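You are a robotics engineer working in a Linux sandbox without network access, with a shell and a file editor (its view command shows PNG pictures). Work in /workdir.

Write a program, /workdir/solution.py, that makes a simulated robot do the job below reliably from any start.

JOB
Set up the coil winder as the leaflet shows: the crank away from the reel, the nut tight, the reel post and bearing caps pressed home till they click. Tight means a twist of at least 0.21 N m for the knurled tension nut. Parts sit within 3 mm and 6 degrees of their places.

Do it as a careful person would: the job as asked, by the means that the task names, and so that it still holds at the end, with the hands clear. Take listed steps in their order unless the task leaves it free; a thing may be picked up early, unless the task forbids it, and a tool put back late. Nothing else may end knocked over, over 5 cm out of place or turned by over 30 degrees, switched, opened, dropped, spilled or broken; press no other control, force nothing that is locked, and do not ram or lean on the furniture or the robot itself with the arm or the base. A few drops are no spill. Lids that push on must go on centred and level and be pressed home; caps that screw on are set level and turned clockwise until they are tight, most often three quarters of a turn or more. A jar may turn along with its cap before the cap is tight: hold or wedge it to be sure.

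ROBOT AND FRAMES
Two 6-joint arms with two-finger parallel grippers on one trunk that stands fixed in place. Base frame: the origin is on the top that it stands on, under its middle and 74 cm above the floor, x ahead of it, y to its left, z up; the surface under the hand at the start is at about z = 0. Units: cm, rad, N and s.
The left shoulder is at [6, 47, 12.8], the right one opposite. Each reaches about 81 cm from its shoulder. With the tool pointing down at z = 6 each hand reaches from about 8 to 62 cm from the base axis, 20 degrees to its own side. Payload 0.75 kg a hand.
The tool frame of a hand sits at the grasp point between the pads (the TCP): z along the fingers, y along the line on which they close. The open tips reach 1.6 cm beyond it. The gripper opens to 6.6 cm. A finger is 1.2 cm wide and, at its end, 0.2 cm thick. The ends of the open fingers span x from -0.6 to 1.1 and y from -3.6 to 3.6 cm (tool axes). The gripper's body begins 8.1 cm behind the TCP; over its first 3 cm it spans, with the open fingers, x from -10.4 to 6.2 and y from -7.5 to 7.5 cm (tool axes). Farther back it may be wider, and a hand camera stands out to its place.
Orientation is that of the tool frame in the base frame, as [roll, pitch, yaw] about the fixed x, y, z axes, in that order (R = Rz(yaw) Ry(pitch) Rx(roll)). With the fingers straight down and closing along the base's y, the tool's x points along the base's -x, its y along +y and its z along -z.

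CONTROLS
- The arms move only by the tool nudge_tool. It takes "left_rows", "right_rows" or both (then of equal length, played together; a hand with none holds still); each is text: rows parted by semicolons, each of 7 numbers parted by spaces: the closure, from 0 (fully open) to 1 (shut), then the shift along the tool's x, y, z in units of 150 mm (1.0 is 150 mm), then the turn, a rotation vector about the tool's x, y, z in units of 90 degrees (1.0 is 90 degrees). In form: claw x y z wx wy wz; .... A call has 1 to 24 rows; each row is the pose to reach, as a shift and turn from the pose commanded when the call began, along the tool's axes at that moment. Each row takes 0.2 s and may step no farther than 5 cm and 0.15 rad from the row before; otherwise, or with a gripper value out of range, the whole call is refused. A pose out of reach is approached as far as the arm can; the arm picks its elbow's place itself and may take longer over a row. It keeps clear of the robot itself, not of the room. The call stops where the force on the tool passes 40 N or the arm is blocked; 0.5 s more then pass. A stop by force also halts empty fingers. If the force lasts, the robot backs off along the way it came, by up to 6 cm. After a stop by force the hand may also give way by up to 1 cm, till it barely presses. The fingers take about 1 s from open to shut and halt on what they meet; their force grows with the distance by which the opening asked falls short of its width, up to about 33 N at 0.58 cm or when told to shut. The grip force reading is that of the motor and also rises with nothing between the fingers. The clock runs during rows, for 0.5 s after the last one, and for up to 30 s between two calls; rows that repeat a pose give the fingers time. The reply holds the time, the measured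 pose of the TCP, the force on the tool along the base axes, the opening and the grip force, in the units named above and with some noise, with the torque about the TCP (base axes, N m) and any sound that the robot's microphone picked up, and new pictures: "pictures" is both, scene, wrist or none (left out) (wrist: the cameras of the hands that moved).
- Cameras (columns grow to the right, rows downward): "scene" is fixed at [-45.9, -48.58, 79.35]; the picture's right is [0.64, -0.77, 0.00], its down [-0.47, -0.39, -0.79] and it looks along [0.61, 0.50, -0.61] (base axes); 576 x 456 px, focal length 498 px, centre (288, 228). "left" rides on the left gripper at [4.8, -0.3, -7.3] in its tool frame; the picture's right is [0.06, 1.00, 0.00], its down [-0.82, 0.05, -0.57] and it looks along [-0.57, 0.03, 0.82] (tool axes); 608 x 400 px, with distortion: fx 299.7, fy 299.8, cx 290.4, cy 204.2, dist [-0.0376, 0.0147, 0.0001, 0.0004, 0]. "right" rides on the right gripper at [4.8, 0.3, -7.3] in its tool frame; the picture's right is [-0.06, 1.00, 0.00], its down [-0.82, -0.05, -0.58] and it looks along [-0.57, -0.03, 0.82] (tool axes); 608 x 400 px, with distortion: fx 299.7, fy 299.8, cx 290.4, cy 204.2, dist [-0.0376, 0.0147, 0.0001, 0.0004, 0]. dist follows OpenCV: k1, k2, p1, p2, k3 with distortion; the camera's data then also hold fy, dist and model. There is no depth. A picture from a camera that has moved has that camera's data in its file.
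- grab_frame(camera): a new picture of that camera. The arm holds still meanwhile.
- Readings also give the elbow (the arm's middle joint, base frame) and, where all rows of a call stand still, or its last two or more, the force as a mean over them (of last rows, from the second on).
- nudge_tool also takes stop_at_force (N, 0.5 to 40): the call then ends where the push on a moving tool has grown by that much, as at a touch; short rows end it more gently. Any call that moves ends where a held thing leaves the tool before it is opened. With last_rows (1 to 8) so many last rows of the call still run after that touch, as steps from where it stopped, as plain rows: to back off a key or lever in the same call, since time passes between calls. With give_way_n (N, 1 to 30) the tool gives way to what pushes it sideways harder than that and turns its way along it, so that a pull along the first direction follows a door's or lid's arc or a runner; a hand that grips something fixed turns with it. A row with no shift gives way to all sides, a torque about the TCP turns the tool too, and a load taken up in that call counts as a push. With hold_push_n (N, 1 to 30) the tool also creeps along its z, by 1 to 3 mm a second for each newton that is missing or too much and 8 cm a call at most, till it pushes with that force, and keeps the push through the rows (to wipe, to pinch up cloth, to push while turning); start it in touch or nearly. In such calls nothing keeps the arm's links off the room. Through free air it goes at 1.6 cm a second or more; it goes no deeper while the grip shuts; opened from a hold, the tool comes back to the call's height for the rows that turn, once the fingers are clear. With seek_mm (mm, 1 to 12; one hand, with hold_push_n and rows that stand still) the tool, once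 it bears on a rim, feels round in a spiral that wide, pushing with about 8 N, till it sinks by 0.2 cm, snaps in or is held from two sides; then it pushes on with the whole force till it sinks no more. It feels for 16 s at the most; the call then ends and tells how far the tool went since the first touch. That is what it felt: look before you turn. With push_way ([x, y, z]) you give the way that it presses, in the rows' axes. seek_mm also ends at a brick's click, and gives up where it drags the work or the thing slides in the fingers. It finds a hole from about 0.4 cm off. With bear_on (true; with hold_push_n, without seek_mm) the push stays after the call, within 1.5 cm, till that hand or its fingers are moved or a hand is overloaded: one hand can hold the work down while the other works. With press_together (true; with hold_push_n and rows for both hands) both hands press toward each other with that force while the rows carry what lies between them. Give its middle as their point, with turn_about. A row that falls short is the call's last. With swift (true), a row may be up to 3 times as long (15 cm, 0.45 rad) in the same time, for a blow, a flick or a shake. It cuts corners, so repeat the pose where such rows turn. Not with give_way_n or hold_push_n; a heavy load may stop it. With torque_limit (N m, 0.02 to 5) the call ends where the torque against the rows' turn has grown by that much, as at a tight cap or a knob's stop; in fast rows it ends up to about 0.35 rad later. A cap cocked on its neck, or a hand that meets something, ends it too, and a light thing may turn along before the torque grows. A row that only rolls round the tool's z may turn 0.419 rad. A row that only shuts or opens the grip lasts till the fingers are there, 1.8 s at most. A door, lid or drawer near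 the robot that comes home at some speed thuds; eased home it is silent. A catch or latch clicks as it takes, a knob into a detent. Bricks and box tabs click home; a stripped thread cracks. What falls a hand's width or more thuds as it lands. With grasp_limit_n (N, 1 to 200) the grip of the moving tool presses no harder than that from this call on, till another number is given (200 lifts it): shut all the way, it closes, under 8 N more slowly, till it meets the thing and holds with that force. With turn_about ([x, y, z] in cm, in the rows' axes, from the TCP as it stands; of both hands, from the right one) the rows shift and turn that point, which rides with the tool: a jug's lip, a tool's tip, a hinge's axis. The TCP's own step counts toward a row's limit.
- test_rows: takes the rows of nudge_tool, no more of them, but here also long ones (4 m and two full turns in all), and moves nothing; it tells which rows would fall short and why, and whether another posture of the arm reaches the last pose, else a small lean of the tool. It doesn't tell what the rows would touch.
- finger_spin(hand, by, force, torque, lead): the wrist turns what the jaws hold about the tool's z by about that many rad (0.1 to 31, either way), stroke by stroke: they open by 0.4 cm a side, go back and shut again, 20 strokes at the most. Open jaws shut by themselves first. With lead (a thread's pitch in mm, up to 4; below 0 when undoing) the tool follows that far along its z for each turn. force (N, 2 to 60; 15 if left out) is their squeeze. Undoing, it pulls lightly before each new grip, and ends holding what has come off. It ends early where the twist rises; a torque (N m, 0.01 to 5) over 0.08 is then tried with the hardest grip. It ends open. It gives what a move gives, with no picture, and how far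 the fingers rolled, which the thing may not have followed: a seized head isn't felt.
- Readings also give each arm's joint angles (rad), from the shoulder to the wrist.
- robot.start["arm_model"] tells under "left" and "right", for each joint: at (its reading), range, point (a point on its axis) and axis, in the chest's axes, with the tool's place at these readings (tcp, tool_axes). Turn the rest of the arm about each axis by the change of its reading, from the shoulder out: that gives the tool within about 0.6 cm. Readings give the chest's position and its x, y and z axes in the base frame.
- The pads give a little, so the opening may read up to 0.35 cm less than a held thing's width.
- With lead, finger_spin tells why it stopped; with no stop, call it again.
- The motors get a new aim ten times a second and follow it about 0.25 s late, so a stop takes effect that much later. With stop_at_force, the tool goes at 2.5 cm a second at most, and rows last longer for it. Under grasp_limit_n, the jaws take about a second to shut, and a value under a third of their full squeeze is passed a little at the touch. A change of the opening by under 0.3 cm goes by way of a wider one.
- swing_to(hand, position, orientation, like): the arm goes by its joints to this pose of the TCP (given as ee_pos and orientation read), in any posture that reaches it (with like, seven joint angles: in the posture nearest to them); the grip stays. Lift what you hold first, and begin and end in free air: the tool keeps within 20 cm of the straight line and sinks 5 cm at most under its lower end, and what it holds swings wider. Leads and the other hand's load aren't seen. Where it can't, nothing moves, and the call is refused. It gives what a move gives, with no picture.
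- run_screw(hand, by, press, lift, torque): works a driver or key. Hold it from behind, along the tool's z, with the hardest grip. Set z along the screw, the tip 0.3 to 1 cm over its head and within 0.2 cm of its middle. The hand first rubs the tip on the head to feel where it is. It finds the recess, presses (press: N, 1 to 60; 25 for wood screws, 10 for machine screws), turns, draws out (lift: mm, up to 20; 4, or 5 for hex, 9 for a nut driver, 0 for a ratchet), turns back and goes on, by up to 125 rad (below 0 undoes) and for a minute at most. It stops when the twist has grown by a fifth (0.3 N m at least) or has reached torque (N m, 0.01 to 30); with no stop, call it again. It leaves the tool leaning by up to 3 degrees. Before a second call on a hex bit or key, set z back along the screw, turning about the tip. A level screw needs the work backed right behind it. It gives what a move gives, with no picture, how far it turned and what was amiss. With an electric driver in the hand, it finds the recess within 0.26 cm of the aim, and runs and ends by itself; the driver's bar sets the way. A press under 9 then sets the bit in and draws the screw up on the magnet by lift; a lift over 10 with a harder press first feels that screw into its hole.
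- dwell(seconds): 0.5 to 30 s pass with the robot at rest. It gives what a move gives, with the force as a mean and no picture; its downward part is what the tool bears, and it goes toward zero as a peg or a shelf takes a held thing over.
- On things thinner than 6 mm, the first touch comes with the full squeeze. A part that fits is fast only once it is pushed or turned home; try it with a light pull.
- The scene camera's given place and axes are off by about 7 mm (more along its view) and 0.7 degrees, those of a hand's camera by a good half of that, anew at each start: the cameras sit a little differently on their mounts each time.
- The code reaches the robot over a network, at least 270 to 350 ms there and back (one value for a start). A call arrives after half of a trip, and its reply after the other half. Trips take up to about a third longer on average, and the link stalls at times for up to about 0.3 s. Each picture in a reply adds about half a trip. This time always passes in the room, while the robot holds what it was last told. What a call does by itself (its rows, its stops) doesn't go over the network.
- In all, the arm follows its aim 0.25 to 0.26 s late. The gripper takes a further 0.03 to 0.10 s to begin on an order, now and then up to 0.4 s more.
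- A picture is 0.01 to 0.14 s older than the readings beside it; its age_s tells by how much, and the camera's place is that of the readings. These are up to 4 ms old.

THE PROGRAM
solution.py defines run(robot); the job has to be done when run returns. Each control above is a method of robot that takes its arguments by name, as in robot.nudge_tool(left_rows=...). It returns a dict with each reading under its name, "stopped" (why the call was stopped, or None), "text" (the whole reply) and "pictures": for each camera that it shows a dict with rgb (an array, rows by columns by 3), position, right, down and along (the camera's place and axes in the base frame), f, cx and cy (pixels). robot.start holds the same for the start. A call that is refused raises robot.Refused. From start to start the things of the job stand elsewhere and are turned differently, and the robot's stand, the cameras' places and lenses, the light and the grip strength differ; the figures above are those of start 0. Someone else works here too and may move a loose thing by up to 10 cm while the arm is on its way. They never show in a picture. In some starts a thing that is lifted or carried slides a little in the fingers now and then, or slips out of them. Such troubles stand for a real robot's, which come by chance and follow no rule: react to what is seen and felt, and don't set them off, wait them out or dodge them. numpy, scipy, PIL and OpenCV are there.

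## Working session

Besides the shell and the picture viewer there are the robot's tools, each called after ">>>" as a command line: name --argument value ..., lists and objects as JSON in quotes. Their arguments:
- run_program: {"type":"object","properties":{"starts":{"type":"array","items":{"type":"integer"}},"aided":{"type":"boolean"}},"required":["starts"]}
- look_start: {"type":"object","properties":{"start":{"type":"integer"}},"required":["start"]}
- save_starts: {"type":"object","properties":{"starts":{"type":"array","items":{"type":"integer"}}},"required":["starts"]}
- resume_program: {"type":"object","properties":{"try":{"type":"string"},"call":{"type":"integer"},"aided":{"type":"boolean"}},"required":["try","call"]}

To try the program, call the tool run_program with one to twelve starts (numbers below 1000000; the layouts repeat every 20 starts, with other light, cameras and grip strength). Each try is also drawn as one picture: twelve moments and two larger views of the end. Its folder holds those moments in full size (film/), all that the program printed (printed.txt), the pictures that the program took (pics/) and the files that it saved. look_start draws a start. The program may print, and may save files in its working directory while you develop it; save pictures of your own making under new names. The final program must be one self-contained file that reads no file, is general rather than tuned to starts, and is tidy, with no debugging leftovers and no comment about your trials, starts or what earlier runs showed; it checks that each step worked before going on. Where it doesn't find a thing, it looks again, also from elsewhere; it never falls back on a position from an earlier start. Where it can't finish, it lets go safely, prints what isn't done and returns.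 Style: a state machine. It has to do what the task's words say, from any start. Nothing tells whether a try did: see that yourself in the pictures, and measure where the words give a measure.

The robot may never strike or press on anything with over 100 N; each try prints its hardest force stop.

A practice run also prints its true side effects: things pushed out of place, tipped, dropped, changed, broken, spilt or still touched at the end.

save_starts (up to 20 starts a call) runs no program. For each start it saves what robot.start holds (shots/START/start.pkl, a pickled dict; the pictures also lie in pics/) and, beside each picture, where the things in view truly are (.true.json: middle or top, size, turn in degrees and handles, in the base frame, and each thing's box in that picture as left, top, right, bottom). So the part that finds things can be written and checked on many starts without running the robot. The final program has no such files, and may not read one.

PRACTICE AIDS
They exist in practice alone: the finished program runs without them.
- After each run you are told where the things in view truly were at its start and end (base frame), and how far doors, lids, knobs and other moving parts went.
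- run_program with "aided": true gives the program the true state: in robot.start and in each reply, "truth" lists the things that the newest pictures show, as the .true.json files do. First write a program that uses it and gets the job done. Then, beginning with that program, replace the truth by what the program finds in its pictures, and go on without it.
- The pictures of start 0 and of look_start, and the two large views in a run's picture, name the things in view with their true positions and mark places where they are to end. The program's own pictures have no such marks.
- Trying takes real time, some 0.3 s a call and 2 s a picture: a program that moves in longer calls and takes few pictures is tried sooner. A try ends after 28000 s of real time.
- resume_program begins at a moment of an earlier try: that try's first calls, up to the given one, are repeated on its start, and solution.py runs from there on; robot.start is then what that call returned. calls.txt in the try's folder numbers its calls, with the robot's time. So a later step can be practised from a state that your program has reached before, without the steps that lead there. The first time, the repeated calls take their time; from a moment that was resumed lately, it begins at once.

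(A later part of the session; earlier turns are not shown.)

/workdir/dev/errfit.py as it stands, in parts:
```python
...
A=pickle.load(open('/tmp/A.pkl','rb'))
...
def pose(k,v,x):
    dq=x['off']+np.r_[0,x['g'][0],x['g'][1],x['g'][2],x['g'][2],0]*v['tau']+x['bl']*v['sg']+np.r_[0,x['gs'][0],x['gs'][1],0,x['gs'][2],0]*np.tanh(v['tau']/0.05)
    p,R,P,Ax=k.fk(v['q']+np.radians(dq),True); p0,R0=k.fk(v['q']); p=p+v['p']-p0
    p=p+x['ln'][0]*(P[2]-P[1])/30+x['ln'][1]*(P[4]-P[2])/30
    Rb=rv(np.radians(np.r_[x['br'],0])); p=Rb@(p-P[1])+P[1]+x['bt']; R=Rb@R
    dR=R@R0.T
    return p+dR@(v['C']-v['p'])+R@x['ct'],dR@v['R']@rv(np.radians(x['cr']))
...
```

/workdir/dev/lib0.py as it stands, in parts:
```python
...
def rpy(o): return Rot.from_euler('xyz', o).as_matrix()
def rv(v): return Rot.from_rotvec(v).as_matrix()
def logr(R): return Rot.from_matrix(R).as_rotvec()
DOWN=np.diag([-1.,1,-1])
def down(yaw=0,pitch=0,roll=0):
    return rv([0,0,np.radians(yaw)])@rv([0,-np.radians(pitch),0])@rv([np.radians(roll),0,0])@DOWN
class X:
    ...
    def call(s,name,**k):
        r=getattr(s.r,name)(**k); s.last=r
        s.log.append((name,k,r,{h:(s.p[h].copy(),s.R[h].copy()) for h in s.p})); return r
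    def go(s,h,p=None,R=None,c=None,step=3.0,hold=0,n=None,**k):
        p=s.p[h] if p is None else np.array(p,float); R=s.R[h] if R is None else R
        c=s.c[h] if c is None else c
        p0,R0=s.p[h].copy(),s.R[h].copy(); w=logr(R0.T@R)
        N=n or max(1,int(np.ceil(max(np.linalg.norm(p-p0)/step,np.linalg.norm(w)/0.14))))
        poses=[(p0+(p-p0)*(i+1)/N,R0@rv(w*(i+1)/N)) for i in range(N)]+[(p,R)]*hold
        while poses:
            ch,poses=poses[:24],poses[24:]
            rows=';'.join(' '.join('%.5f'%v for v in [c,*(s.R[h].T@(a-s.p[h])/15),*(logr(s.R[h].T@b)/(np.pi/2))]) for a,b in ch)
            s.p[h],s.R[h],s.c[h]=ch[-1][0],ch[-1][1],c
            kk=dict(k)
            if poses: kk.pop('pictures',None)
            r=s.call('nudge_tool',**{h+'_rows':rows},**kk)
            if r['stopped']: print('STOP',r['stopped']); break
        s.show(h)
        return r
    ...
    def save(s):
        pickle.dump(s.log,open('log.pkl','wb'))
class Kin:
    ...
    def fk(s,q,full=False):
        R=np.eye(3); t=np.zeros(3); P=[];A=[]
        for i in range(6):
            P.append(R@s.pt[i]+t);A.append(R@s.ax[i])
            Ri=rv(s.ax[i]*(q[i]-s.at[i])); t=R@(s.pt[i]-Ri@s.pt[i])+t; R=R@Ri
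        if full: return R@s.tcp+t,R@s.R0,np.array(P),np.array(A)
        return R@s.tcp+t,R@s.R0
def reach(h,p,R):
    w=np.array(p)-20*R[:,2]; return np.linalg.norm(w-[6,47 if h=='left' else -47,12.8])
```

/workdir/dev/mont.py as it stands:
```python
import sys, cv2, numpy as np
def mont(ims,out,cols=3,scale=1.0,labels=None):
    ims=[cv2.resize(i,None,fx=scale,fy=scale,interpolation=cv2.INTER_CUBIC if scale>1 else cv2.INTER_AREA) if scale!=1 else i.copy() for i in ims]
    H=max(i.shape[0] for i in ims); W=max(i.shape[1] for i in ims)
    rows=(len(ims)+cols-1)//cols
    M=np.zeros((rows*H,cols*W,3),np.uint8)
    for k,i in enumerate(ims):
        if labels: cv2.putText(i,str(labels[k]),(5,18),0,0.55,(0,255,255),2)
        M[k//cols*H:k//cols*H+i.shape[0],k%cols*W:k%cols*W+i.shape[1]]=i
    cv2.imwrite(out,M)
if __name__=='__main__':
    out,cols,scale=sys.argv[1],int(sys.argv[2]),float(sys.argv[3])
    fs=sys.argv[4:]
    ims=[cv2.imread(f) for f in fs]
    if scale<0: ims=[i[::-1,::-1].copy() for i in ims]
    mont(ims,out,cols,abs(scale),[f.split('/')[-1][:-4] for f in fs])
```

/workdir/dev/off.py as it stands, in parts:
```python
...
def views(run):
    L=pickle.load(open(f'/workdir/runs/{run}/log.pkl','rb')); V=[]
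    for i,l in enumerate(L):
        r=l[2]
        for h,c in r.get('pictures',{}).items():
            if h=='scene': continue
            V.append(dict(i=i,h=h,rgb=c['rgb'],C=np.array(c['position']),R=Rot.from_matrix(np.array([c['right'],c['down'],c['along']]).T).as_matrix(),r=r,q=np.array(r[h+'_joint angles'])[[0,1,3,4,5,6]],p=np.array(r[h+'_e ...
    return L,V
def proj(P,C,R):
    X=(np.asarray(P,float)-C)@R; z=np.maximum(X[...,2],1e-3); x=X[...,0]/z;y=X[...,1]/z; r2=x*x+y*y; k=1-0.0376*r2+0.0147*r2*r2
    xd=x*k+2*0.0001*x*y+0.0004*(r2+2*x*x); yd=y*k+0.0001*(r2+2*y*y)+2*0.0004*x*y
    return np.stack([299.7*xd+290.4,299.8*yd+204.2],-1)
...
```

```bash
cd /workdir/dev; cat > /tmp/t.py <<'EOF'
import sys; sys.path.insert(0,'/workdir/dev')
from off import *
from errfit import grav,A
def ik(k,p,R,q):
    q=q.copy()
    for _ in range(8):
        a,b,P,Ax=k.fk(q,True); J=np.r_[np.cross(Ax,a-P).T,Ax.T]; q+=np.linalg.solve(J,np.r_[p-a,logr(R@b.T)])
    return q,J
for run in('004_start2','004_start12'):
    V,g,am=A[run]; K={h:Kin(am[h]) for h in am}
    D={'left':[],'right':[]}
    for a,v in zip(V,V[1:]):
        if a['h']!=v['h']: continue
        k=K[v['h']]; qc,J=ik(k,*v['cmd'],v['q']); q,_=ik(k,v['p'],v['Rt'],v['q'])
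        pb=v['cmd'][0]*0.95+a['cmd'][0]*0.05; Rb=v['cmd'][1]@rv(0.05*logr(v['cmd'][1].T@a['cmd'][1])); qb,_=ik(k,pb,Rb,v['q'])
        J[:3]/=100; tau=J.T@np.r_[v['F'],v['M']]
        D[v['h']].append((qc-q,tau))
        if run=='004_start2' and v['i']%2: print(v['i'],'dir',((qc-qb)*20).round(2),'e mrad',((qc-q)*1000).round(0),'tau',tau.round(2))
    for h in D:
        e,t=map(np.array,zip(*D[h])); print(h,[ (np.polyfit(e[:,j],t[:,j],1).round(2).tolist(),np.corrcoef(e[:,j],t[:,j])[0,1].round(2)) for j in range(6)])
EOF
python3 /tmp/t.py
```

```text
5 dir [-0.03  0.01  0.2  -0.19 -0.25 -1.95] e mrad [-4. -3.  1. 15. -2. -8.] tau [-0.18 -1.2  -0.21 -0.06  0.41  0.05]
7 dir [ 0.07 -0.07  0.06 -0.14  0.05 -0.25] e mrad [ -3. -29.   0.  13.  -2.  -5.] tau [ 0.19 -0.67 -5.    0.11 -4.05  0.03]
9 dir [-0.05  0.29 -0.4   0.12  0.09  0.92] e mrad [ -5. -13.   3.  19.  -6.   6.] tau [-0.02  1.23  2.39 -0.11  1.97  0.  ]
11 dir [ 0.14 -0.07 -0.02 -0.06  0.11  2.35] e mrad [  0. -34.  -1.  13.  -5.  -0.] tau [-0.19  0.52 -3.34 -0.04 -3.67 -0.02]
13 dir [-0.08 -0.17  0.11  0.12 -0.08  0.61] e mrad [ -4. -31.   0.  16.  -0.   4.] tau [ 0.11 -0.58 -4.82 -0.06 -4.15  0.01]
15 dir [-0.07  0.09 -0.37  0.19  0.37  0.83] e mrad [ -5.  -1. -17.  20.   6.   3.] tau [ 0.21  1.65  4.76 -0.01  3.33 -0.01]
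17 dir [ 0.23  0.13 -0.41 -0.34  0.35  1.12] e mrad [ -3.  -9. -16.  12.   2.   1.] tau [-0.49  1.89  3.43 -0.09  2.31 -0.02]
19 dir [ 0.07  0.19 -0.34 -0.01  0.24  1.23] e mrad [ -2.  -4. -15.  13.   3.   3.] tau [-0.37  2.53  5.05 -0.08  3.56 -0.06]
21 dir [-0.1   0.46 -0.86  0.18  0.64 -1.15] e mrad [ -5.  -4. -12.  18.   2.   0.] tau [0.48 1.78 3.32 0.1  2.67 0.03]
23 dir [ 0.13  0.21 -0.29 -0.13  0.21  0.5 ] e mrad [ -5.  -4. -11.  13.   0.  -2.] tau [-0.15  1.74  4.57  0.02  3.67 -0.03]
25 dir [-0.52 -0.59  0.62  0.09 -0.06 -0.54] e mrad [ -7. -17.   7.  16.  -1. -12.] tau [-0.09 -0.34 -3.01 -0.16 -1.92  0.  ]
33 dir [ 0.07  0.51 -0.7   0.03  0.38  1.97] e mrad [ -1.   1. -13.  12.  -1.   3.] tau [-0.08  1.14  3.9   0.09  2.48 -0.01]
35 dir [-0.    0.3  -0.64  0.03  0.48 -1.88] e mrad [-6. -5. -7. 14. -1. -3.] tau [ 0.12 -0.4   0.17  0.08  0.59  0.04]
37 dir [-0.12 -0.06  0.12  0.1  -0.12 -0.4 ] e mrad [ -3. -27.   5.  20.  -6.  -7.] tau [ 0.16  0.17 -4.03  0.11 -2.94 -0.01]
39 dir [ 0.11 -0.09 -0.03 -0.12  0.21  0.54] e mrad [ -1. -24.  -3.  10.  -2.   1.] tau [ 0.12  1.71 -0.62  0.14 -1.72 -0.07]
41 dir [-0.1   0.19 -0.23  0.11  0.27 -0.32] e mrad [-2. -0. -9. 14.  1. -2.] tau [ 0.7   1.53  4.48 -0.19  3.07  0.06]
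43 dir [ 0.04  0.22 -0.07 -0.13  0.23  0.37] e mrad [ -1.  -3. -11.  12.   5.   1.] tau [-0.5   0.62  3.43  0.25  2.26 -0.08]
45 dir [ 0.   -0.33  0.56 -0.02 -0.5  -2.33] e mrad [  0. -29.   0.  11.  -4.  -8.] tau [ 0.45 -0.35 -4.23 -0.12 -2.77  0.08]
47 dir [ 0.   -0.01 -0.03 -0.08  0.02 -1.69] e mrad [ -4.  -2. -13.  13.   4. -10.] tau [-0.18  0.05  2.27  0.08  1.61  0.02]
49 dir [ 0.1   0.55 -0.85  0.1   0.56  0.91] e mrad [ -3.  -3. -13.  15.   5.  -1.] tau [-0.16  1.67  4.06 -0.16  2.47 -0.01]
51 dir [-0.22 -0.05 -0.05  0.15  0.19 -1.35] e mrad [ -5. -23.  -4.  15.   6.  -6.] tau [-0.3   0.53 -3.04 -0.07 -2.97 -0.02]
53 dir [ 0.27 -0.04  0.07 -0.33 -0.04 -0.94] e mrad [ -0.  -8.  -6.  10.   0. -10.] tau [-0.02 -0.38 -1.32 -0.16 -0.54 -0.01]
55 dir [ 0.1  -0.18  0.16 -0.    0.02 -0.69] e mrad [ -1. -11.  -0.  12.   4.  -9.] tau [ 0.23  0.08 -2.35  0.08 -1.59 -0.01]
left [([-28.84, 0.01], np.float64(-0.25)), ([27.05, 0.76], np.float64(0.47)), ([-398.5, -2.01], np.float64(-0.83)), ([2.89, -0.01], np.float64(0.08)), ([173.88, -0.47], np.float64(0.36)), ([-0.86, -0.0], np.float64(-0.13))]
right [([36.11, 0.21], np.float64(0.19)), ([27.25, 0.9], np.float64(0.29)), ([-403.09, -1.73], np.float64(-0.83)), ([4.9, -0.08], np.float64(0.12)), ([490.04, 0.02], np.float64(0.54)), ([-2.77, -0.0], np.float64(-0.47))]
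left [([-40.68, -0.04], np.float64(-0.32)), ([26.52, 0.87], np.float64(0.43)), ([-269.08, -1.27], np.float64(-0.71)), ([-16.53, 0.23], np.float64(-0.33)), ([237.88, -0.11], np.float64(0.47)), ([-3.07, -0.01], np.float64(-0.46))]
right [([22.07, 0.29], np.float64(0.21)), ([12.41, 0.76], np.float64(0.11)), ([-382.34, -0.34], np.float64(-0.65)), ([-24.37, 0.46], np.float64(-0.47)), ([311.82, 0.44], np.float64(0.43)), ([-1.95, -0.01], np.float64(-0.43))]
```

```bash
cd /workdir; sed -i 's/^        s.show(h)$/        pass/' dev/lib0.py; cat >> dev/lib0.py <<'EOF'
def swing(x,h,p,R):
    x.p[h],x.R[h]=np.array(p,float),R
    return x.call('swing_to',hand=h,position=list(map(float,p)),orientation=Rot.from_matrix(R).as_euler('xyz').tolist())
EOF
cat dev/lib0.py - > solution.py <<'EOF'
def run(robot):
    x=X(robot); rng=np.random.default_rng(1)
    h='right'
    r=swing(x,'left',[30,47,24],down())
    r=swing(x,h,[26,-5,16],down(45))
    for k in range(3): x.call('dwell',seconds=2)
    p0=x.p[h].copy(); rad=np.array([20,42,0.]);rad/=np.linalg.norm(rad); tan=np.cross([0,0,1],rad)
    for d in(np.array([0,0,-1.]),rad,tan):
        for k in [1,2,3,4,5,6,7,8,7,6,5,4,3,2,1,0,-1,-2,-1,0]:
            x.go(h,p0+d*k*0.25)
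        x.call('dwell',seconds=3)
    for k in range(30):
        x.go(h,[rng.uniform(15,35),rng.uniform(-35,0),rng.uniform(12,20)],down(rng.uniform(-30,120)))
    x.go(h,[26,-2,12],down(90))
    for c in(0,.2,.4,.6,.8,.9,1): x.go(h,c=c,hold=2,pictures='wrist')
    x.save()
EOF
```

```text
(no output)
```

>>> run_program --starts '[2]'

```text
start 2: the program ran to its end; ended at 180 s after 106 calls; force stops 0; side effects: none; picture: runs/005_start2/film.png
truly, at the start (base frame, cm): winder upright middle [43.9, 38.4, 0.8], turned -34.0 degrees; winder upright middle [27.8, 55.7, 3.9], turned 15.0 degrees; crank mandrel middle [33.1, -19.1, 3.0], turned -90.0 degrees; cork brake disc middle [17.8, 24.4, 0.4], turned 106.0 degrees; copper wire reel middle [6.6, 8.5, 2.0], turned -19.0 degrees; blue collar middle [26.8, 46.3, 0.6], turned 107.0 degrees; guide pin middle [12.5, 22.9, 2.3], turned 20.0 degrees; guide roller middle [21.5, -30.2, 1.0], turned -53.0 degrees; guide pin middle [11.5, 34.6, 0.6], turned 11.0 degrees; guide roller middle [11.8, -9.0, 1.0], turned -133.0 degrees; bearing cap middle [40.4, -28.6, 0.9], turned -32.0 degrees; bearing cap middle [37.2, 6.6, 0.9], turned -79.0 degrees; reel post middle [24.7, 35.8, 4.7], turned 17.0 degrees; knurled tension nut middle [36.1, 23.5, 0.7], turned 27.0 degrees; copper elbow middle [52.5, -50.0, 1.3], turned -50.0 degrees; adjustable spanner middle [54.5, -34.0, 0.8], turned -98.0 degrees
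truly, at the end (base frame, cm): winder upright middle [43.9, 38.4, 0.8], turned -34.0 degrees; winder upright middle [27.8, 55.7, 3.9], turned 15.0 degrees; crank mandrel middle [33.1, -19.1, 3.0], turned -90.0 degrees; cork brake disc middle [17.8, 24.4, 0.4], turned 106.0 degrees; copper wire reel middle [6.6, 8.5, 2.0], turned -19.0 degrees; blue collar middle [26.8, 46.3, 0.6], turned 107.0 degrees; guide pin middle [12.5, 22.9, 2.3], turned 20.0 degrees; guide roller middle [21.5, -30.2, 1.0], turned -53.0 degrees; guide pin middle [11.5, 34.6, 0.6], turned 11.0 degrees; guide roller middle [11.8, -9.0, 1.0], turned -133.0 degrees; bearing cap middle [40.4, -28.6, 0.9], turned -32.0 degrees; reel post middle [24.7, 35.8, 4.7], turned 17.0 degrees; knurled tension nut middle [36.1, 23.5, 0.7], turned 27.0 degrees; g clamp middle [52.5, 50.0, 1.3], turned 82.0 degrees; leaflet middle [57.4, 7.9, 13.3], turned -106.0 degrees; yellow bead pack middle [54.5, 66.5, 1.8], turned 5.0 degrees
```

```bash
cd /workdir/dev; cat >> off.py <<'EOF'
def ik(k,p,R,q):
    q=q.copy()
    for _ in range(8):
        a,b,P,Ax=k.fk(q,True); J=np.r_[np.cross(Ax,a-P).T,Ax.T]; q+=np.linalg.solve(J,np.r_[p-a,logr(R@b.T)])
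    return q,J
EOF
cat > /tmp/t.py <<'EOF'
import sys; sys.path.insert(0,'/workdir/dev')
from off import *
L,V=views('005_start2'); h='right'; k=Kin(L[0][2]['arm_model'][h]); qp=None
for i,l in enumerate(L[2:],2):
    r=l[2]; q=np.array(r[h+'_joint angles'])[[0,1,3,4,5,6]]
    qc,J=ik(k,*l[3][h],q); q,_=ik(k,r[h+'_ee_pos'],rpy(r[h+'_orientation']),q)
    print(i,l[0][:3],r['t'],l[3][h][0].round(2),(r[h+'_ee_pos']-l[3][h][0]).round(2),'e',((qc-q)*1000).round(0).astype(int),''.join('-0+'[int(np.sign(round(a*500)))+1] for a in (q-qp)) if qp is not None else '',r[h+'_force'],r[h+'_width'] if i>98 else ''); qp=q
mont([v['rgb'][:,:,::-1] for v in V[2:]],'/workdir/v/a.png',3,1)
EOF
python3 /tmp/t.py
```

```text
2 swi 3.4 [26. -5. 16.] [-0.27 -0.34 -0.73] e [ -1  -1 -23  -2   4   1]  [-5.6, -11.6, -2.1] 
3 dwe 6.3 [26. -5. 16.] [-0.22 -0.29 -0.7 ] e [ -1  -2 -20  -1   5   1] 00-000 [-4.5, -10.1, -2.4] 
4 dwe 9.1 [26. -5. 16.] [-0.21 -0.28 -0.67] e [ -1  -1 -21  -1   6   1] 0-00-0 [-4.1, -9.2, -0.1] 
5 dwe 11.9 [26. -5. 16.] [-0.19 -0.25 -0.67] e [ -1  -3 -19  -1   5   1] 0+-000 [-3.7, -7.0, -0.7] 
6 nud 13.0 [26.   -5.   15.75] [-0.12 -0.11 -0.42] e [-1 -3 -9  0  3 -1] 0+---+ [-1.3, -1.1, 2.7] 
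7 nud 14.0 [26.  -5.  15.5] [-0.09 -0.05 -0.31] e [-1 -3 -5 -1  1 -1] 0+++-0 [-0.6, -0.5, 2.0] 
8 nud 15.1 [26.   -5.   15.25] [-0.1  -0.04 -0.21] e [-1 -3 -2 -1 -2 -1] 00+0-0 [0.3, 2.4, 4.5] 
9 nud 16.1 [26. -5. 15.] [-0.1  -0.06 -0.24] e [-2 -5 -1  0 -4 -1] 0++--0 [1.0, 3.5, 4.9] 
10 nud 17.1 [26.   -5.   14.75] [-0.1  -0.07 -0.25] e [-1 -4 -2  0 -4 -1] 00+0-0 [1.4, 2.3, 5.7] 
11 nud 18.1 [26.  -5.  14.5] [-0.09 -0.04 -0.18] e [-2 -4  0  1 -4 -2] 00+0-0 [0.8, 1.4, 4.8] 
12 nud 19.1 [26.   -5.   14.25] [-0.1  -0.04 -0.2 ] e [-2 -4 -1  1 -3 -2] 0++0-0 [0.6, 2.1, 5.8] 
13 nud 20.2 [26. -5. 14.] [-0.09 -0.03 -0.28] e [-2 -6  0  0 -4 -1] 0++0-0 [1.0, 1.7, 4.7] 
14 nud 21.2 [26.   -5.   14.25] [-0.09 -0.04 -0.57] e [-2 -7 -8  0  5 -1] 00+0-0 [1.0, 0.1, 2.5] 
15 nud 22.2 [26.  -5.  14.5] [-0.16 -0.21 -0.86] e [ -1  -8 -16   1   6  -1] 00+0+0 [-2.3, -6.2, -2.0] 
16 nud 23.2 [26.   -5.   14.75] [-0.2  -0.27 -0.93] e [ -2  -9 -17   1   4  -2] 00-0+0 [-5.4, -11.0, -4.3] 
17 nud 24.3 [26. -5. 15.] [-0.19 -0.22 -0.96] e [ -2 -11 -16   1   4  -2] 00-0+0 [-5.2, -11.1, -4.1] 
18 nud 25.3 [26.   -5.   15.25] [-0.19 -0.28 -1.13] e [ -1 -11 -20   0   6  -1] 00-0+- [-5.2, -9.5, -3.7] 
19 nud 26.3 [26.  -5.  15.5] [-0.19 -0.32 -1.21] e [ -1 -12 -22   1   6  -1] 00--+0 [-4.2, -8.6, -4.4] 
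20 nud 27.4 [26.   -5.   15.75] [-0.14 -0.22 -1.13] e [ -1 -14 -16   0   4   0] 0+-++0 [-3.9, -8.0, -3.9] 
21 nud 28.4 [26. -5. 16.] [-0.15 -0.23 -1.2 ] e [ -1 -15 -17   1   4  -1] 00--+0 [-4.1, -8.7, -5.8] 
22 nud 29.4 [26.   -5.   16.25] [-0.14 -0.29 -1.28] e [  0 -15 -20   1   5  -2] ---0+0 [-3.1, -7.7, -5.0] 
23 nud 30.4 [26.  -5.  16.5] [-0.17 -0.29 -1.43] e [ -1 -16 -23   2   7  -3] ++--++ [-2.5, -6.9, -5.5] 
24 nud 31.5 [26.   -5.   16.25] [-0.16 -0.26 -1.15] e [ -1 -15 -16   1   1  -3] 000+-0 [0.8, 1.2, 0.1] 
25 nud 32.5 [26. -5. 16.] [-0.1  -0.17 -0.87] e [ -1 -14  -8   0  -3   0] 0000-- [1.7, 2.7, 1.4] 
26 dwe 36.3 [26. -5. 16.] [-0.1  -0.18 -0.87] e [  0 -14  -8   0  -3   0] 000000 [0.4, 1.7, 1.7] 
27 nud 37.4 [26.11 -4.77 16.  ] [-0.14 -0.28 -0.75] e [  0  -5 -18   0   4  -2] 00-0-+ [-6.2, -12.4, -3.8] 
28 nud 38.4 [26.21 -4.55 16.  ] [-0.13 -0.3  -0.8 ] e [  0  -4 -21   0   6  -2] 0+-0+0 [-6.2, -13.2, -5.0] 
29 nud 39.4 [26.32 -4.32 16.  ] [-0.11 -0.27 -0.7 ] e [  0  -5 -16   0   2  -2] 0+-0+0 [-6.2, -13.8, -3.8] 
30 nud 40.5 [26.43 -4.1  16.  ] [-0.12 -0.3  -0.76] e [  0  -4 -20   1   5  -2] 0+-0+0 [-6.4, -13.4, -4.4] 
31 nud 41.5 [26.54 -3.87 16.  ] [-0.13 -0.26 -0.82] e [  0  -5 -19   0   6  -2] 0+-0+0 [-5.9, -14.2, -3.7] 
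32 nud 42.5 [26.64 -3.65 16.  ] [-0.14 -0.3  -0.77] e [  0  -3 -21   0   6  -2] 0+-0+0 [-6.2, -14.3, -3.9] 
33 nud 43.5 [26.75 -3.42 16.  ] [-0.12 -0.27 -0.84] e [ -1  -5 -20   2   6  -3] 0+--+0 [-7.0, -14.8, -5.1] 
34 nud 44.5 [26.86 -3.19 16.  ] [-0.13 -0.28 -0.79] e [  0  -4 -20   0   6  -2] 0+-++0 [-7.0, -14.6, -4.4] 
35 nud 45.6 [26.75 -3.42 16.  ] [-0.02 -0.04 -0.78] e [  0 -14  -3   0  -1  -2] 000000 [0.9, 2.6, 2.2] 
36 nud 46.6 [26.64 -3.65 16.  ] [ 0.01  0.02 -1.13] e [ -1 -25   2   2  -4  -2] 00+--0 [5.1, 12.3, 3.3] 
37 nud 47.7 [26.54 -3.87 16.  ] [ 0.01  0.02 -1.66] e [ -1 -33  -2   3   0  -3] 00+--0 [8.6, 18.3, 2.3] 
38 nud 48.7 [26.43 -4.1  16.  ] [ 0.01  0.02 -1.6 ] e [ -1 -33  -1   3  -2  -3] 0-+0-0 [7.9, 16.6, 2.9] 
39 nud 49.7 [26.32 -4.32 16.  ] [ 0.01  0.01 -1.57] e [ -1 -31  -4   1   1  -2] 0-++-0 [8.2, 15.9, 2.0] 
40 nud 50.8 [26.21 -4.55 16.  ] [-0.01 -0.03 -1.62] e [ -1 -31  -6   2   1  -2] 0-+0-0 [8.6, 17.0, 1.1] 
41 nud 51.9 [26.11 -4.77 16.  ] [-0.02  0.   -1.6 ] e [ -1 -32  -3   2   0  -2] 0-+0-0 [7.4, 16.5, 1.9] 
42 nud 52.9 [26. -5. 16.] [-0.01 -0.04 -1.6 ] e [ -1 -31  -6   2   1  -1] 0-+0-0 [8.2, 16.1, 1.5] 
43 nud 53.9 [25.89 -5.23 16.  ] [ 0.02  0.03 -1.59] e [ -1 -33  -2   2  -1  -1] 0-+0-0 [7.9, 15.9, 1.5] 
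44 nud 54.9 [25.79 -5.45 16.  ] [-0.02 -0.02 -1.56] e [ -1 -30  -5   1   1   0] 0-+0-- [8.0, 15.4, 1.8] 
45 nud 56.0 [25.89 -5.23 16.  ] [-0.13 -0.25 -1.55] e [ -1 -21 -20   1   6   0] 000000 [-2.0, -3.5, -5.5] 
46 nud 57.0 [26. -5. 16.] [-0.13 -0.3  -1.14] e [ -1 -11 -21   2   6   0] 00-0+0 [-4.5, -8.6, -5.3] 
47 dwe 60.8 [26. -5. 16.] [-0.1  -0.21 -0.99] e [  0 -12 -15   1   4   0] 00-0+0 [-3.3, -8.3, -2.3] 
48 nud 61.8 [25.77 -4.89 16.  ] [-0.02 -0.25 -0.98] e [  1 -12 -15   1   4   2] +0000+ [2.0, 2.8, 0.7] 
49 nud 62.9 [25.55 -4.79 16.  ] [-0.04 -0.23 -0.97] e [  1 -12 -14   1   3   1] +0000+ [-0.6, -3.0, -2.0] 
50 nud 63.9 [25.32 -4.68 16.  ] [-0.05 -0.25 -0.94] e [  0 -13 -12   2  -1   3] ++--++ [-3.2, -9.8, -4.6] 
51 nud 64.9 [25.1  -4.57 16.  ] [ 0.04 -0.29 -0.94] e [  2 -11 -14   3   2   4] +-+0-+ [-1.5, -3.9, -0.7] 
52 nud 65.9 [24.87 -4.46 16.  ] [ 0.07 -0.29 -0.91] e [  3 -12 -12   2   1   5] +0-0++ [-1.3, -4.5, -1.4] 
53 nud 67.0 [24.65 -4.36 16.  ] [-0.01 -0.23 -0.9 ] e [  1 -12 -11   2   0   3] +0-00+ [-2.3, -7.7, -2.3] 
54 nud 68.0 [24.42 -4.25 16.  ] [ 0.01 -0.27 -0.89] e [  2 -11 -12   2   0   2] +0000+ [-3.0, -6.9, -2.6] 
55 nud 69.0 [24.19 -4.14 16.  ] [-0.04 -0.24 -0.89] e [  0 -12 -12   2   0   0] +0-00+ [0.9, -0.7, 0.2] 
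56 nud 70.0 [24.42 -4.25 16.  ] [-0.27 -0.13 -0.89] e [ -5 -12 -11   2   0  -5] 000000 [-2.7, -6.0, -2.3] 
57 nud 71.1 [24.65 -4.36 16.  ] [-0.19 -0.16 -0.89] e [ -3 -12 -11   2   0  -3] -0000- [-0.2, -1.1, 0.3] 
58 nud 72.1 [24.87 -4.46 16.  ] [-0.14 -0.15 -0.9 ] e [ -2 -13 -10   0   0  -1] -00+0- [-1.6, -3.7, -1.2] 
59 nud 73.3 [25.1  -4.57 16.  ] [-0.18 -0.12 -0.88] e [ -3 -13  -9   1   0  -2] -0000- [-1.2, -3.6, -1.7] 
60 nud 74.3 [25.32 -4.68 16.  ] [-0.13 -0.12 -0.88] e [ -2 -14  -8   1  -1  -2] -0000- [-1.9, -3.5, -1.3] 
61 nud 75.3 [25.55 -4.79 16.  ] [-0.15 -0.13 -0.89] e [ -2 -13 -10   1   0  -2] -0+00- [-1.8, -4.3, -2.0] 
62 nud 76.4 [25.77 -4.89 16.  ] [-0.07 -0.15 -0.87] e [  0 -14  -8   1  -1  -2] -0-00- [-1.7, -4.9, -2.7] 
63 nud 77.4 [26. -5. 16.] [-0.21 -0.11 -0.87] e [ -4 -11 -12   2   2  -4] --+0-- [1.0, 3.4, 2.3] 
64 nud 78.4 [26.23 -5.11 16.  ] [-0.13 -0.12 -0.89] e [ -2 -14  -9   1   0  -2] -+-0+- [-1.6, -1.3, 0.3] 
65 nud 79.4 [26.45 -5.21 16.  ] [-0.14 -0.14 -0.89] e [ -2 -13 -10   1   0  -2] -0000- [-1.7, -1.7, -0.2] 
66 nud 80.5 [26.23 -5.11 16.  ] [ 0.03 -0.2  -0.89] e [  2 -12 -11   2   2   3] +0+0-0 [2.5, 4.8, 2.6] 
67 nud 81.5 [26. -5. 16.] [ 0.09 -0.21 -0.92] e [  3 -13 -11   2   3   4] +0000+ [1.4, 2.3, 2.2] 
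68 dwe 85.3 [26. -5. 16.] [ 0.07 -0.21 -0.94] e [  3 -13 -12   2   4   4] 00+000 [0.3, 1.4, 2.3] 
69 nud 87.9 [25.24 -1.73 13.15] [-0.02 -0.46 -0.81] e [  4  -6 -18  -1   0   1] ++-+-- [-5.2, -13.9, -3.2] 
70 nud 91.0 [ 21.24 -20.18  18.62] [-0.01  0.2  -0.65] e [ -4 -20  -1   1   5   3] --+0-+ [4.0, 8.7, 1.5] 
71 nud 92.8 [ 25.99 -34.04  18.03] [ 0.05 -0.06 -0.3 ] e [ 1 -9 -3  3  1  0] --+-+- [7.2, 3.5, 2.8] 
72 nud 95.7 [21.59 -7.4  14.43] [-0.23 -0.5  -0.76] e [  0  -1 -24  -2   5   6] ++-+-+ [-4.3, -10.8, -2.9] 
73 nud 97.5 [ 17.68 -20.89  13.63] [-0.14  0.14 -0.58] e [ -7 -24   4   1  -3  -1] --+--+ [3.2, 8.4, 1.7] 
74 nud 101.1 [ 30.01 -25.19  15.88] [-0.24 -0.22 -0.55] e [ -2  -2 -17   4   7  -4] -+--+- [-7.2, -6.4, -3.3] 
75 nud 104.8 [34.23 -9.63 16.33] [-0.04 -0.3  -0.84] e [  2  -6 -19   2   8   2] ++-+++ [-8.1, -11.5, -4.1] 
76 nud 107.0 [18.21 -1.05 16.13] [-0.06  0.   -0.79] e [ -1 -17   0   0  -3   4] ++-+++ [-3.3, -14.7, -4.5] 
77 nud 110.9 [27.47 -7.82 16.9 ] [ 0.02  0.06 -1.43] e [ -2 -29  -5   3   4  -5] --+--- [8.0, 14.7, 2.5] 
78 nud 114.9 [ 15.79 -16.5   15.67] [ 0.19 -0.03 -0.7 ] e [  5 -18  -4   1   5   7] +-++-+ [4.1, 10.4, 1.8] 
79 nud 116.9 [27.83 -5.16 16.74] [-0.37 -0.3  -0.79] e [ -4   2 -30   1  12  -8] -+-0+- [-6.6, -11.6, -4.5] 
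80 nud 119.9 [ 31.8  -17.17  16.09] [-0.05  0.05 -1.12] e [ -3 -24  -6   2   5  -2] --+--- [8.1, 10.1, 1.7] 
81 nud 122.2 [17.96 -6.31 17.47] [-0.32 -0.38 -0.83] e [ -5  -1 -26   1   8  -7] ++-0++ [-3.7, -10.4, -3.4] 
82 nud 125.8 [18.83 -6.92 13.53] [-0.21 -0.03 -0.17] e [-6 -5  2  2 -7 -2] -++0-+ [-0.8, 1.5, 4.6] 
83 nud 128.2 [32.1  -4.86 19.01] [-0.07 -0.29 -0.76] e [  2  -1 -24   0   6  -5] -+-++- [-8.2, -14.4, -5.8] 
84 nud 131.2 [ 20.48 -34.75  17.17] [ 0.09  0.14 -0.24] e [ -7  -9  -2   4   8 -12] --+--- [4.9, 4.5, 1.7] 
85 nud 133.3 [ 31.71 -25.13  13.72] [-0.36 -0.41 -0.58] e [  3  -4 -16   0  -4   4] -+-+-+ [-5.6, -6.3, -2.7] 
86 nud 135.8 [31.1  -1.27 13.2 ] [-0.3  -0.41 -0.94] e [  0   4 -38  -3  15   5] ++-+++ [-7.8, -14.3, -3.5] 
87 nud 138.4 [ 32.89 -20.2   16.72] [ 0.18  0.08 -1.11] e [  2 -29   0  -1   5  10] --+--+ [9.5, 9.4, 2.0] 
88 nud 142.6 [28.47 -2.83 18.61] [-0.09 -0.25 -0.74] e [  0  -7 -14   2  -3  -6] ++--+- [-8.5, -14.4, -5.9] 
89 nud 146.0 [ 28.21 -26.41  18.15] [ 0.11  0.02 -0.58] e [  0 -20   1   3  -2   8] --+0-+ [7.9, 6.1, 2.4] 
90 nud 147.5 [ 31.63 -32.8   18.6 ] [-0.01 -0.03 -0.66] e [  0 -12 -10   1   9   0] --+++- [8.1, 4.3, 1.7] 
91 nud 149.3 [ 22.5  -23.91  17.53] [-0.06 -0.35 -0.23] e [ 7  0 -8 -2 -6  9] +-++-+ [0.8, 0.9, 2.5] 
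92 nud 151.2 [ 22.93 -34.8   14.1 ] [-0.14  0.01 -0.31] e [-5 -7 -6  1  3 -7] --+--- [5.5, 4.6, 4.0] 
93 nud 153.6 [ 17.12 -12.84  15.04] [-0.17 -0.52 -0.53] e [  1   1 -19  -1  -1  -4] ++-++- [-3.1, -8.9, -3.4] 
94 nud 155.4 [ 28.08 -19.91  18.94] [-0.31 -0.29 -1.06] e [ -2 -14 -20   1   0  -1] ----+- [0.1, -0.8, -5.9] 
95 nud 158.1 [ 31.21 -23.04  16.35] [-0.01 -0.03 -0.12] e [-1 -4  1  3 -3  2] -0+--+ [1.2, 1.5, 4.3] 
96 nud 159.8 [ 34.92 -26.49  14.05] [ 0.06 -0.04 -0.26] e [ 1 -7  0  2  1  7] -++0-+ [2.3, 2.1, 3.7] 
97 nud 162.2 [20.16 -8.29 17.58] [-0.21 -0.42 -0.64] e [ -1   2 -24  -1   6  -2] ++-+++ [-4.7, -10.7, -4.9] 
98 nud 164.7 [ 22.52 -20.27  17.32] [-0.07 -0.   -0.69] e [ -2 -19  -4   0  -1  -3] --+--- [5.6, 10.3, 2.5] 
99 nud 166.9 [26. -2. 12.] [-0.15 -0.59 -0.71] e [  2   4 -31   0   8  -8] ++-0+- [-5.7, -12.0, -3.0] 6.59
100 nud 168.3 [26. -2. 12.] [-0.14 -0.49 -0.7 ] e [  2   0 -25  -1   5  -1] 0+-0+- [-5.5, -14.8, -1.9] 6.59
101 nud 170.1 [26. -2. 12.] [-0.19 -0.45 -0.71] e [  0  -1 -23   2   3  -4] ++--++ [-5.3, -12.5, -1.6] 5.29
102 nud 171.9 [26. -2. 12.] [-0.22 -0.39 -0.75] e [ -1  -3 -20   0   2  -4] 0+-++0 [-3.1, -8.0, -1.7] 3.99
103 nud 173.8 [26. -2. 12.] [-0.24 -0.36 -0.74] e [ -1  -3 -20  -1   3  -4] 000000 [-3.4, -9.3, -1.9] 2.59
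104 nud 175.6 [26. -2. 12.] [-0.21 -0.42 -0.72] e [ -1  -4 -18   1  -1  -4] 00--+0 [-6.2, -12.8, -3.6] 1.31
105 nud 177.4 [26. -2. 12.] [-0.14 -0.31 -0.75] e [ -1  -3 -21   1   9  -4] 00+0-0 [1.0, 2.0, 2.1] 0.57
106 nud 179.2 [26. -2. 12.] [-0.17 -0.3  -0.76] e [ -1  -3 -20   0   8  -5] 000+00 [-1.6, -2.1, 0.0] 0.0
```

View /workdir/v/a.png

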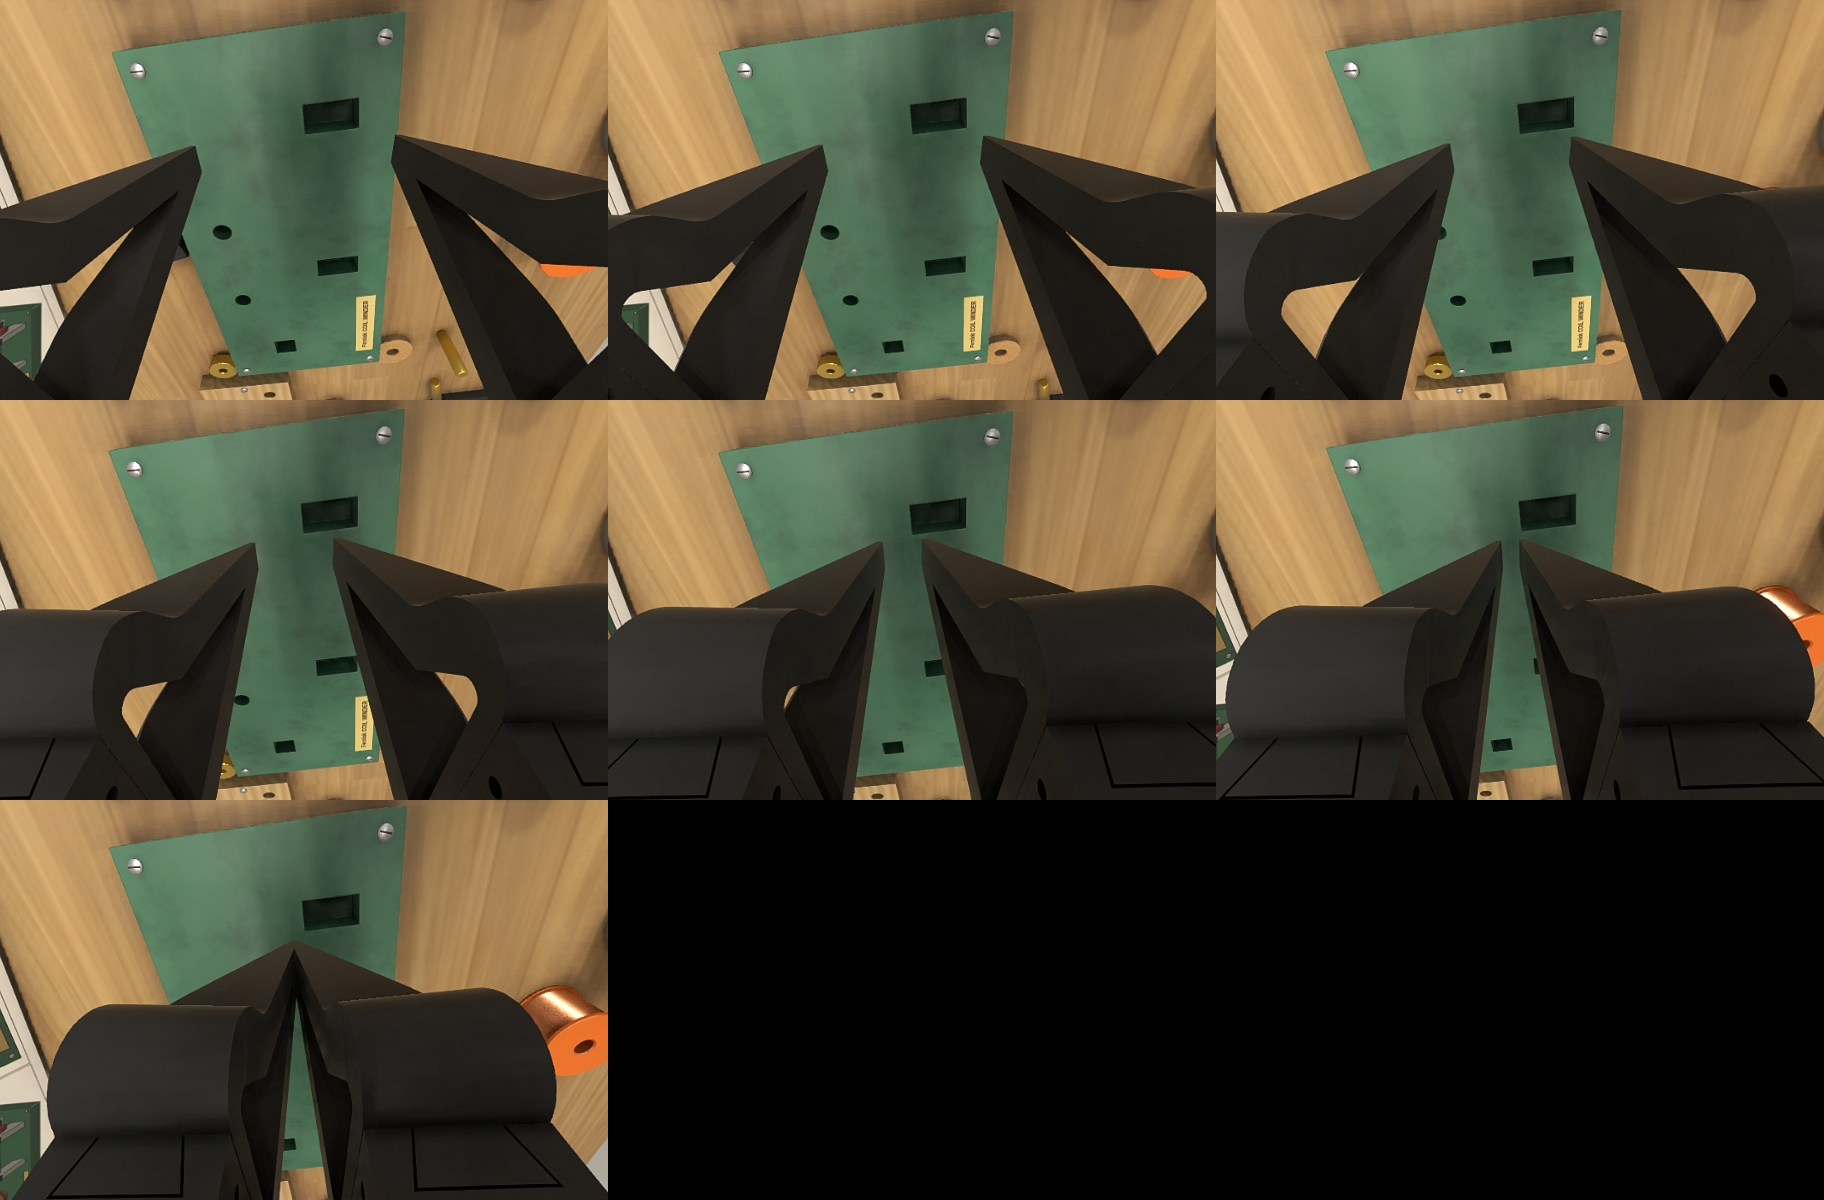

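```bash
cd /workdir
cat > /tmp/t.py <<'EOF'
import sys; sys.path.insert(0,'/workdir/dev')
from off import *
xs=np.arange(-2,56,2.);ys=np.arange(-6,66,2.); P=np.stack(np.broadcast_arrays(xs[:,None],ys[None],1.),-1).reshape(-1,3)
r=np.hypot(P[:,0]-6,P[:,1]-47); ok=(r>11)&(r<60)&(np.hypot(P[:,0],P[:,1])>6)&~((P[:,0]<12)&(P[:,1]>47))&~((P[:,0]>46)&(P[:,1]<15))&~((abs(P[:,0]-26)<4)&(P[:,1]<8))
Rc=np.array([[0,1,0],[-.816,0,-.575],[-.575,0,.818]]).T
M=np.ones((400,608),np.uint8); cv2.fillPoly(M,[np.array([[0,165],[190,120],[205,170],[140,400],[0,400]]),np.array([[608,165],[385,120],[375,170],[460,400],[608,400]])],0); M=cv2.erode(M,np.ones((31,31)),borderValue=0,borderType=cv2.BORDER_CONSTANT)
C=[];S=[]
for rr in(22,28,34,40,46,50):
  for az in range(-90,31,10):
    for rel in(-160,-120,-90,-60,-30,0,30,60,90,120,160):
      for z in(24,):
        p=np.array([6+rr*np.cos(np.radians(az)),47+rr*np.sin(np.radians(az)),z])
        if (p[0]<16 and p[1]<22) or (p[0]>36 and p[1]<42) or p[0]>46 or p[1]>56: continue
        R=down(az+rel); c=p+R@[4.8,0,-7.3]; uv=proj(P,c,R@Rc); d=np.linalg.norm(P-c,axis=1)
        v=(uv[:,0]>0)&(uv[:,0]<607)&(uv[:,1]>0)&(uv[:,1]<399)&(((P-c)@(R@Rc))[:,2]>10); v[v]=M[uv[v,1].astype(int),uv[v,0].astype(int)]>0
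        C.append((rr,az,rel)); S.append(v&(d<46)&ok)
S=np.array(S,int); gain=np.array([0,10,16,19,20]+[20]*30); ch=[]
for k in range(11): ch.append(np.argmax(gain[S[ch].sum(0)+S].sum(1)))
for it in range(5):
    for k in range(11): o=ch[:k]+ch[k+1:]; ch[k]=np.argmax(gain[S[o].sum(0)+S].sum(1))
print(sorted([C[i] for i in ch],key=lambda c:c[2])); n=S[ch].sum(0); print(np.bincount(n[ok]))
for row,o in zip(n.reshape(len(xs),-1)[::-1],ok.reshape(len(xs),-1)[::-1]): print(''.join(str(a) if b else ' ' for a,b in zip(row[::-1],o[::-1])))
EOF
python3 /tmp/t.py
```

```text
[(28, -40, -120), (34, -60, -90), (28, -60, -60), (34, -60, -60), (28, -60, -30), (22, 20, 0), (34, -50, 60), (28, -10, 60), (28, -20, 60), (34, -40, 90), (22, -30, 120)]
[  6  54 219 319 173  48]
1222333111231111222212211           
2223333212232323222222213           
2233333222232333322222333           
2333333332233244322323343           
3333333333233234333333343111111     
33333343333334343533334421212222    
223333433333444354344433221222221   
2222344333334455343443332212222100  
2222224333334555343433333123332112  
22222223233455543333333323333233222 
222223322333554433233344343443333231
222222333444434421244433444443334431
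222223344555444333344343445433443321
12222244555433343334344445343       
22222345544443343334344554433       
22224443554434443333445444333       
222433445433444422134554444332222222
233333443323332321244555444443222222
333333432233222322245555444444333333
3333333    1223322345555544444333333
12232        33223354455554444443333
0111          2223444454444444444333
              2233344443333433444431
              2233343322333343333442
               32334332223333333 322
              3233333322223222     0
              2223333222221222     0
              222333322211112       
             12222233111111122     0
```

```bash
cd /workdir; cat >> dev/lib0.py <<'EOF'
SH={'left':np.array([6,47.]),'right':np.array([6,-47.])}
def azim(h,p): d=np.array(p[:2])-SH[h]; return np.degrees(np.arctan2(d[1],d[0]))
def travel(x,h,p,rel,pitch=0,roll=0,c=None,**k):
    p=np.array(p,float); p0=x.p[h]; st=getattr(x,'st',{}); x.st=st; a0=st.get(h,np.array([-azim(h,p0),0,0])); a1=np.array([rel,pitch,roll],float); st[h]=a1
    c=x.c[h] if c is None else c
    ts=np.linspace(0,1,400); P=p0+(p-p0)*ts[:,None]; d=P[:,:2]-SH[h]; r=np.linalg.norm(d,axis=1); P[:,:2]=SH[h]+d*(np.maximum(r,min(r[0],r[-1]))/r)[:,None]
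    poses=[];lp,lR=p0,x.R[h]
    for t,q in zip(ts,P):
        a=a0+(a1-a0)*t; R=down(azim(h,q)+a[0],a[1],a[2])
        if t==1 or np.linalg.norm(q-lp)>3.5 or np.linalg.norm(logr(lR.T@R))>0.125: poses.append((q,R)); lp,lR=q,R
    poses+=[poses[-1]]*2
    while poses:
        ch,poses=poses[:24],poses[24:]
        rows=';'.join(' '.join('%.5f'%v for v in [c,*(x.R[h].T@(a-x.p[h])/15),*(logr(x.R[h].T@b)/(np.pi/2))]) for a,b in ch)
        x.p[h],x.R[h],x.c[h]=ch[-1][0],ch[-1][1],c
        r=x.call('nudge_tool',**{h+'_rows':rows},**({} if poses else k))
        if r['stopped'] or 'out of reach' in r['text']:
            print('STOP',p.round(),rel,r['stopped'],[l[60:170] for l in r['text'].split('\n') if 'reach' in l]); swing(x,h,np.array(r[h+'_ee_pos'])+[0,0,1],rpy(r[h+'_orientation'])); 
            st[h]=np.array([(np.degrees(r[h+'_orientation'][2])-azim(h,x.p[h]))%360-180,0,0]); x.go(h,None,down(azim(h,x.p[h])+st[h][0])); return
EOF
cat dev/lib0.py - > solution.py <<'EOF'
def run(robot):
    x=X(robot); rng=np.random.default_rng(1)
    m=[t for t in robot.start['truth'] if 'mandrel' in t['name']][0]['centre']
    c=np.array([m[0]-6,m[1]+27,2.])
    home={'left':[30,47,24],'right':[30,-47,24]}
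    for h in home: swing(x,h,home[h],down())
    try:
      for h,sg in(('right',-1),('left',1)):
        for i,(rel,pitch,roll,z,cl) in enumerate([(-130,0,0,14,0),(-80,-15,12,19,0),(-40,0,-15,14,0),(0,-20,0,20,0),(-15,0,0,13,0.4),(-15,0,0,13,0.8),(30,0,15,15,0),(80,-15,-12,19,0),(130,0,0,14,0)]):
            t=c+[0,sg*6,0]
            while True:
                R=down(azim(h,t)+sg*rel,pitch,sg*roll); view=R@[-0.3,0,0.95]; p=t-view*(z+5)/-view[2]-R@[4.8,0,-7.3]
                if reach(h,p,R)<58: break
                t[1]+=sg
            travel(x,h,p,sg*rel,pitch,sg*roll,cl,pictures='wrist')
        for r,az,rel in[(34,-40,90),(34,-50,60),(40,-50,35),(34,-60,10),(28,-60,-30),(34,-60,-60),(34,-60,-90),(28,-40,-120),(24,-10,-120),(28,-30,20),(22,-30,120),(28,-10,60),(22,20,0)]:
            travel(x,h,[6+r*np.cos(np.radians(az)),sg*(47+r*np.sin(np.radians(az))),24],sg*rel,pictures='wrist')
        T={(t['name'],*t['centre']) for l in x.log for t in l[2].get('truth',[]) if t['name'].split()[-1] in 'upright mandrel disc reel collar pin roller cap post nut'.split()}
        for n,a,b,_ in sorted(T,key=lambda t:t[2]*sg):
            if b*sg<0: continue
            if np.hypot(a,b)<14: a,b=np.array([a,b])/np.hypot(a,b)*14+[2,0]
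            if reach(h,[a,b,13],DOWN)<59: travel(x,h,[a,b,13],-sg*rng.uniform(0,100) if a<20 else rng.uniform(-70,70)+sg*50,pictures='wrist')
        travel(x,h,home[h],0)
    finally: x.save()
EOF
```

```text
(no output)
```

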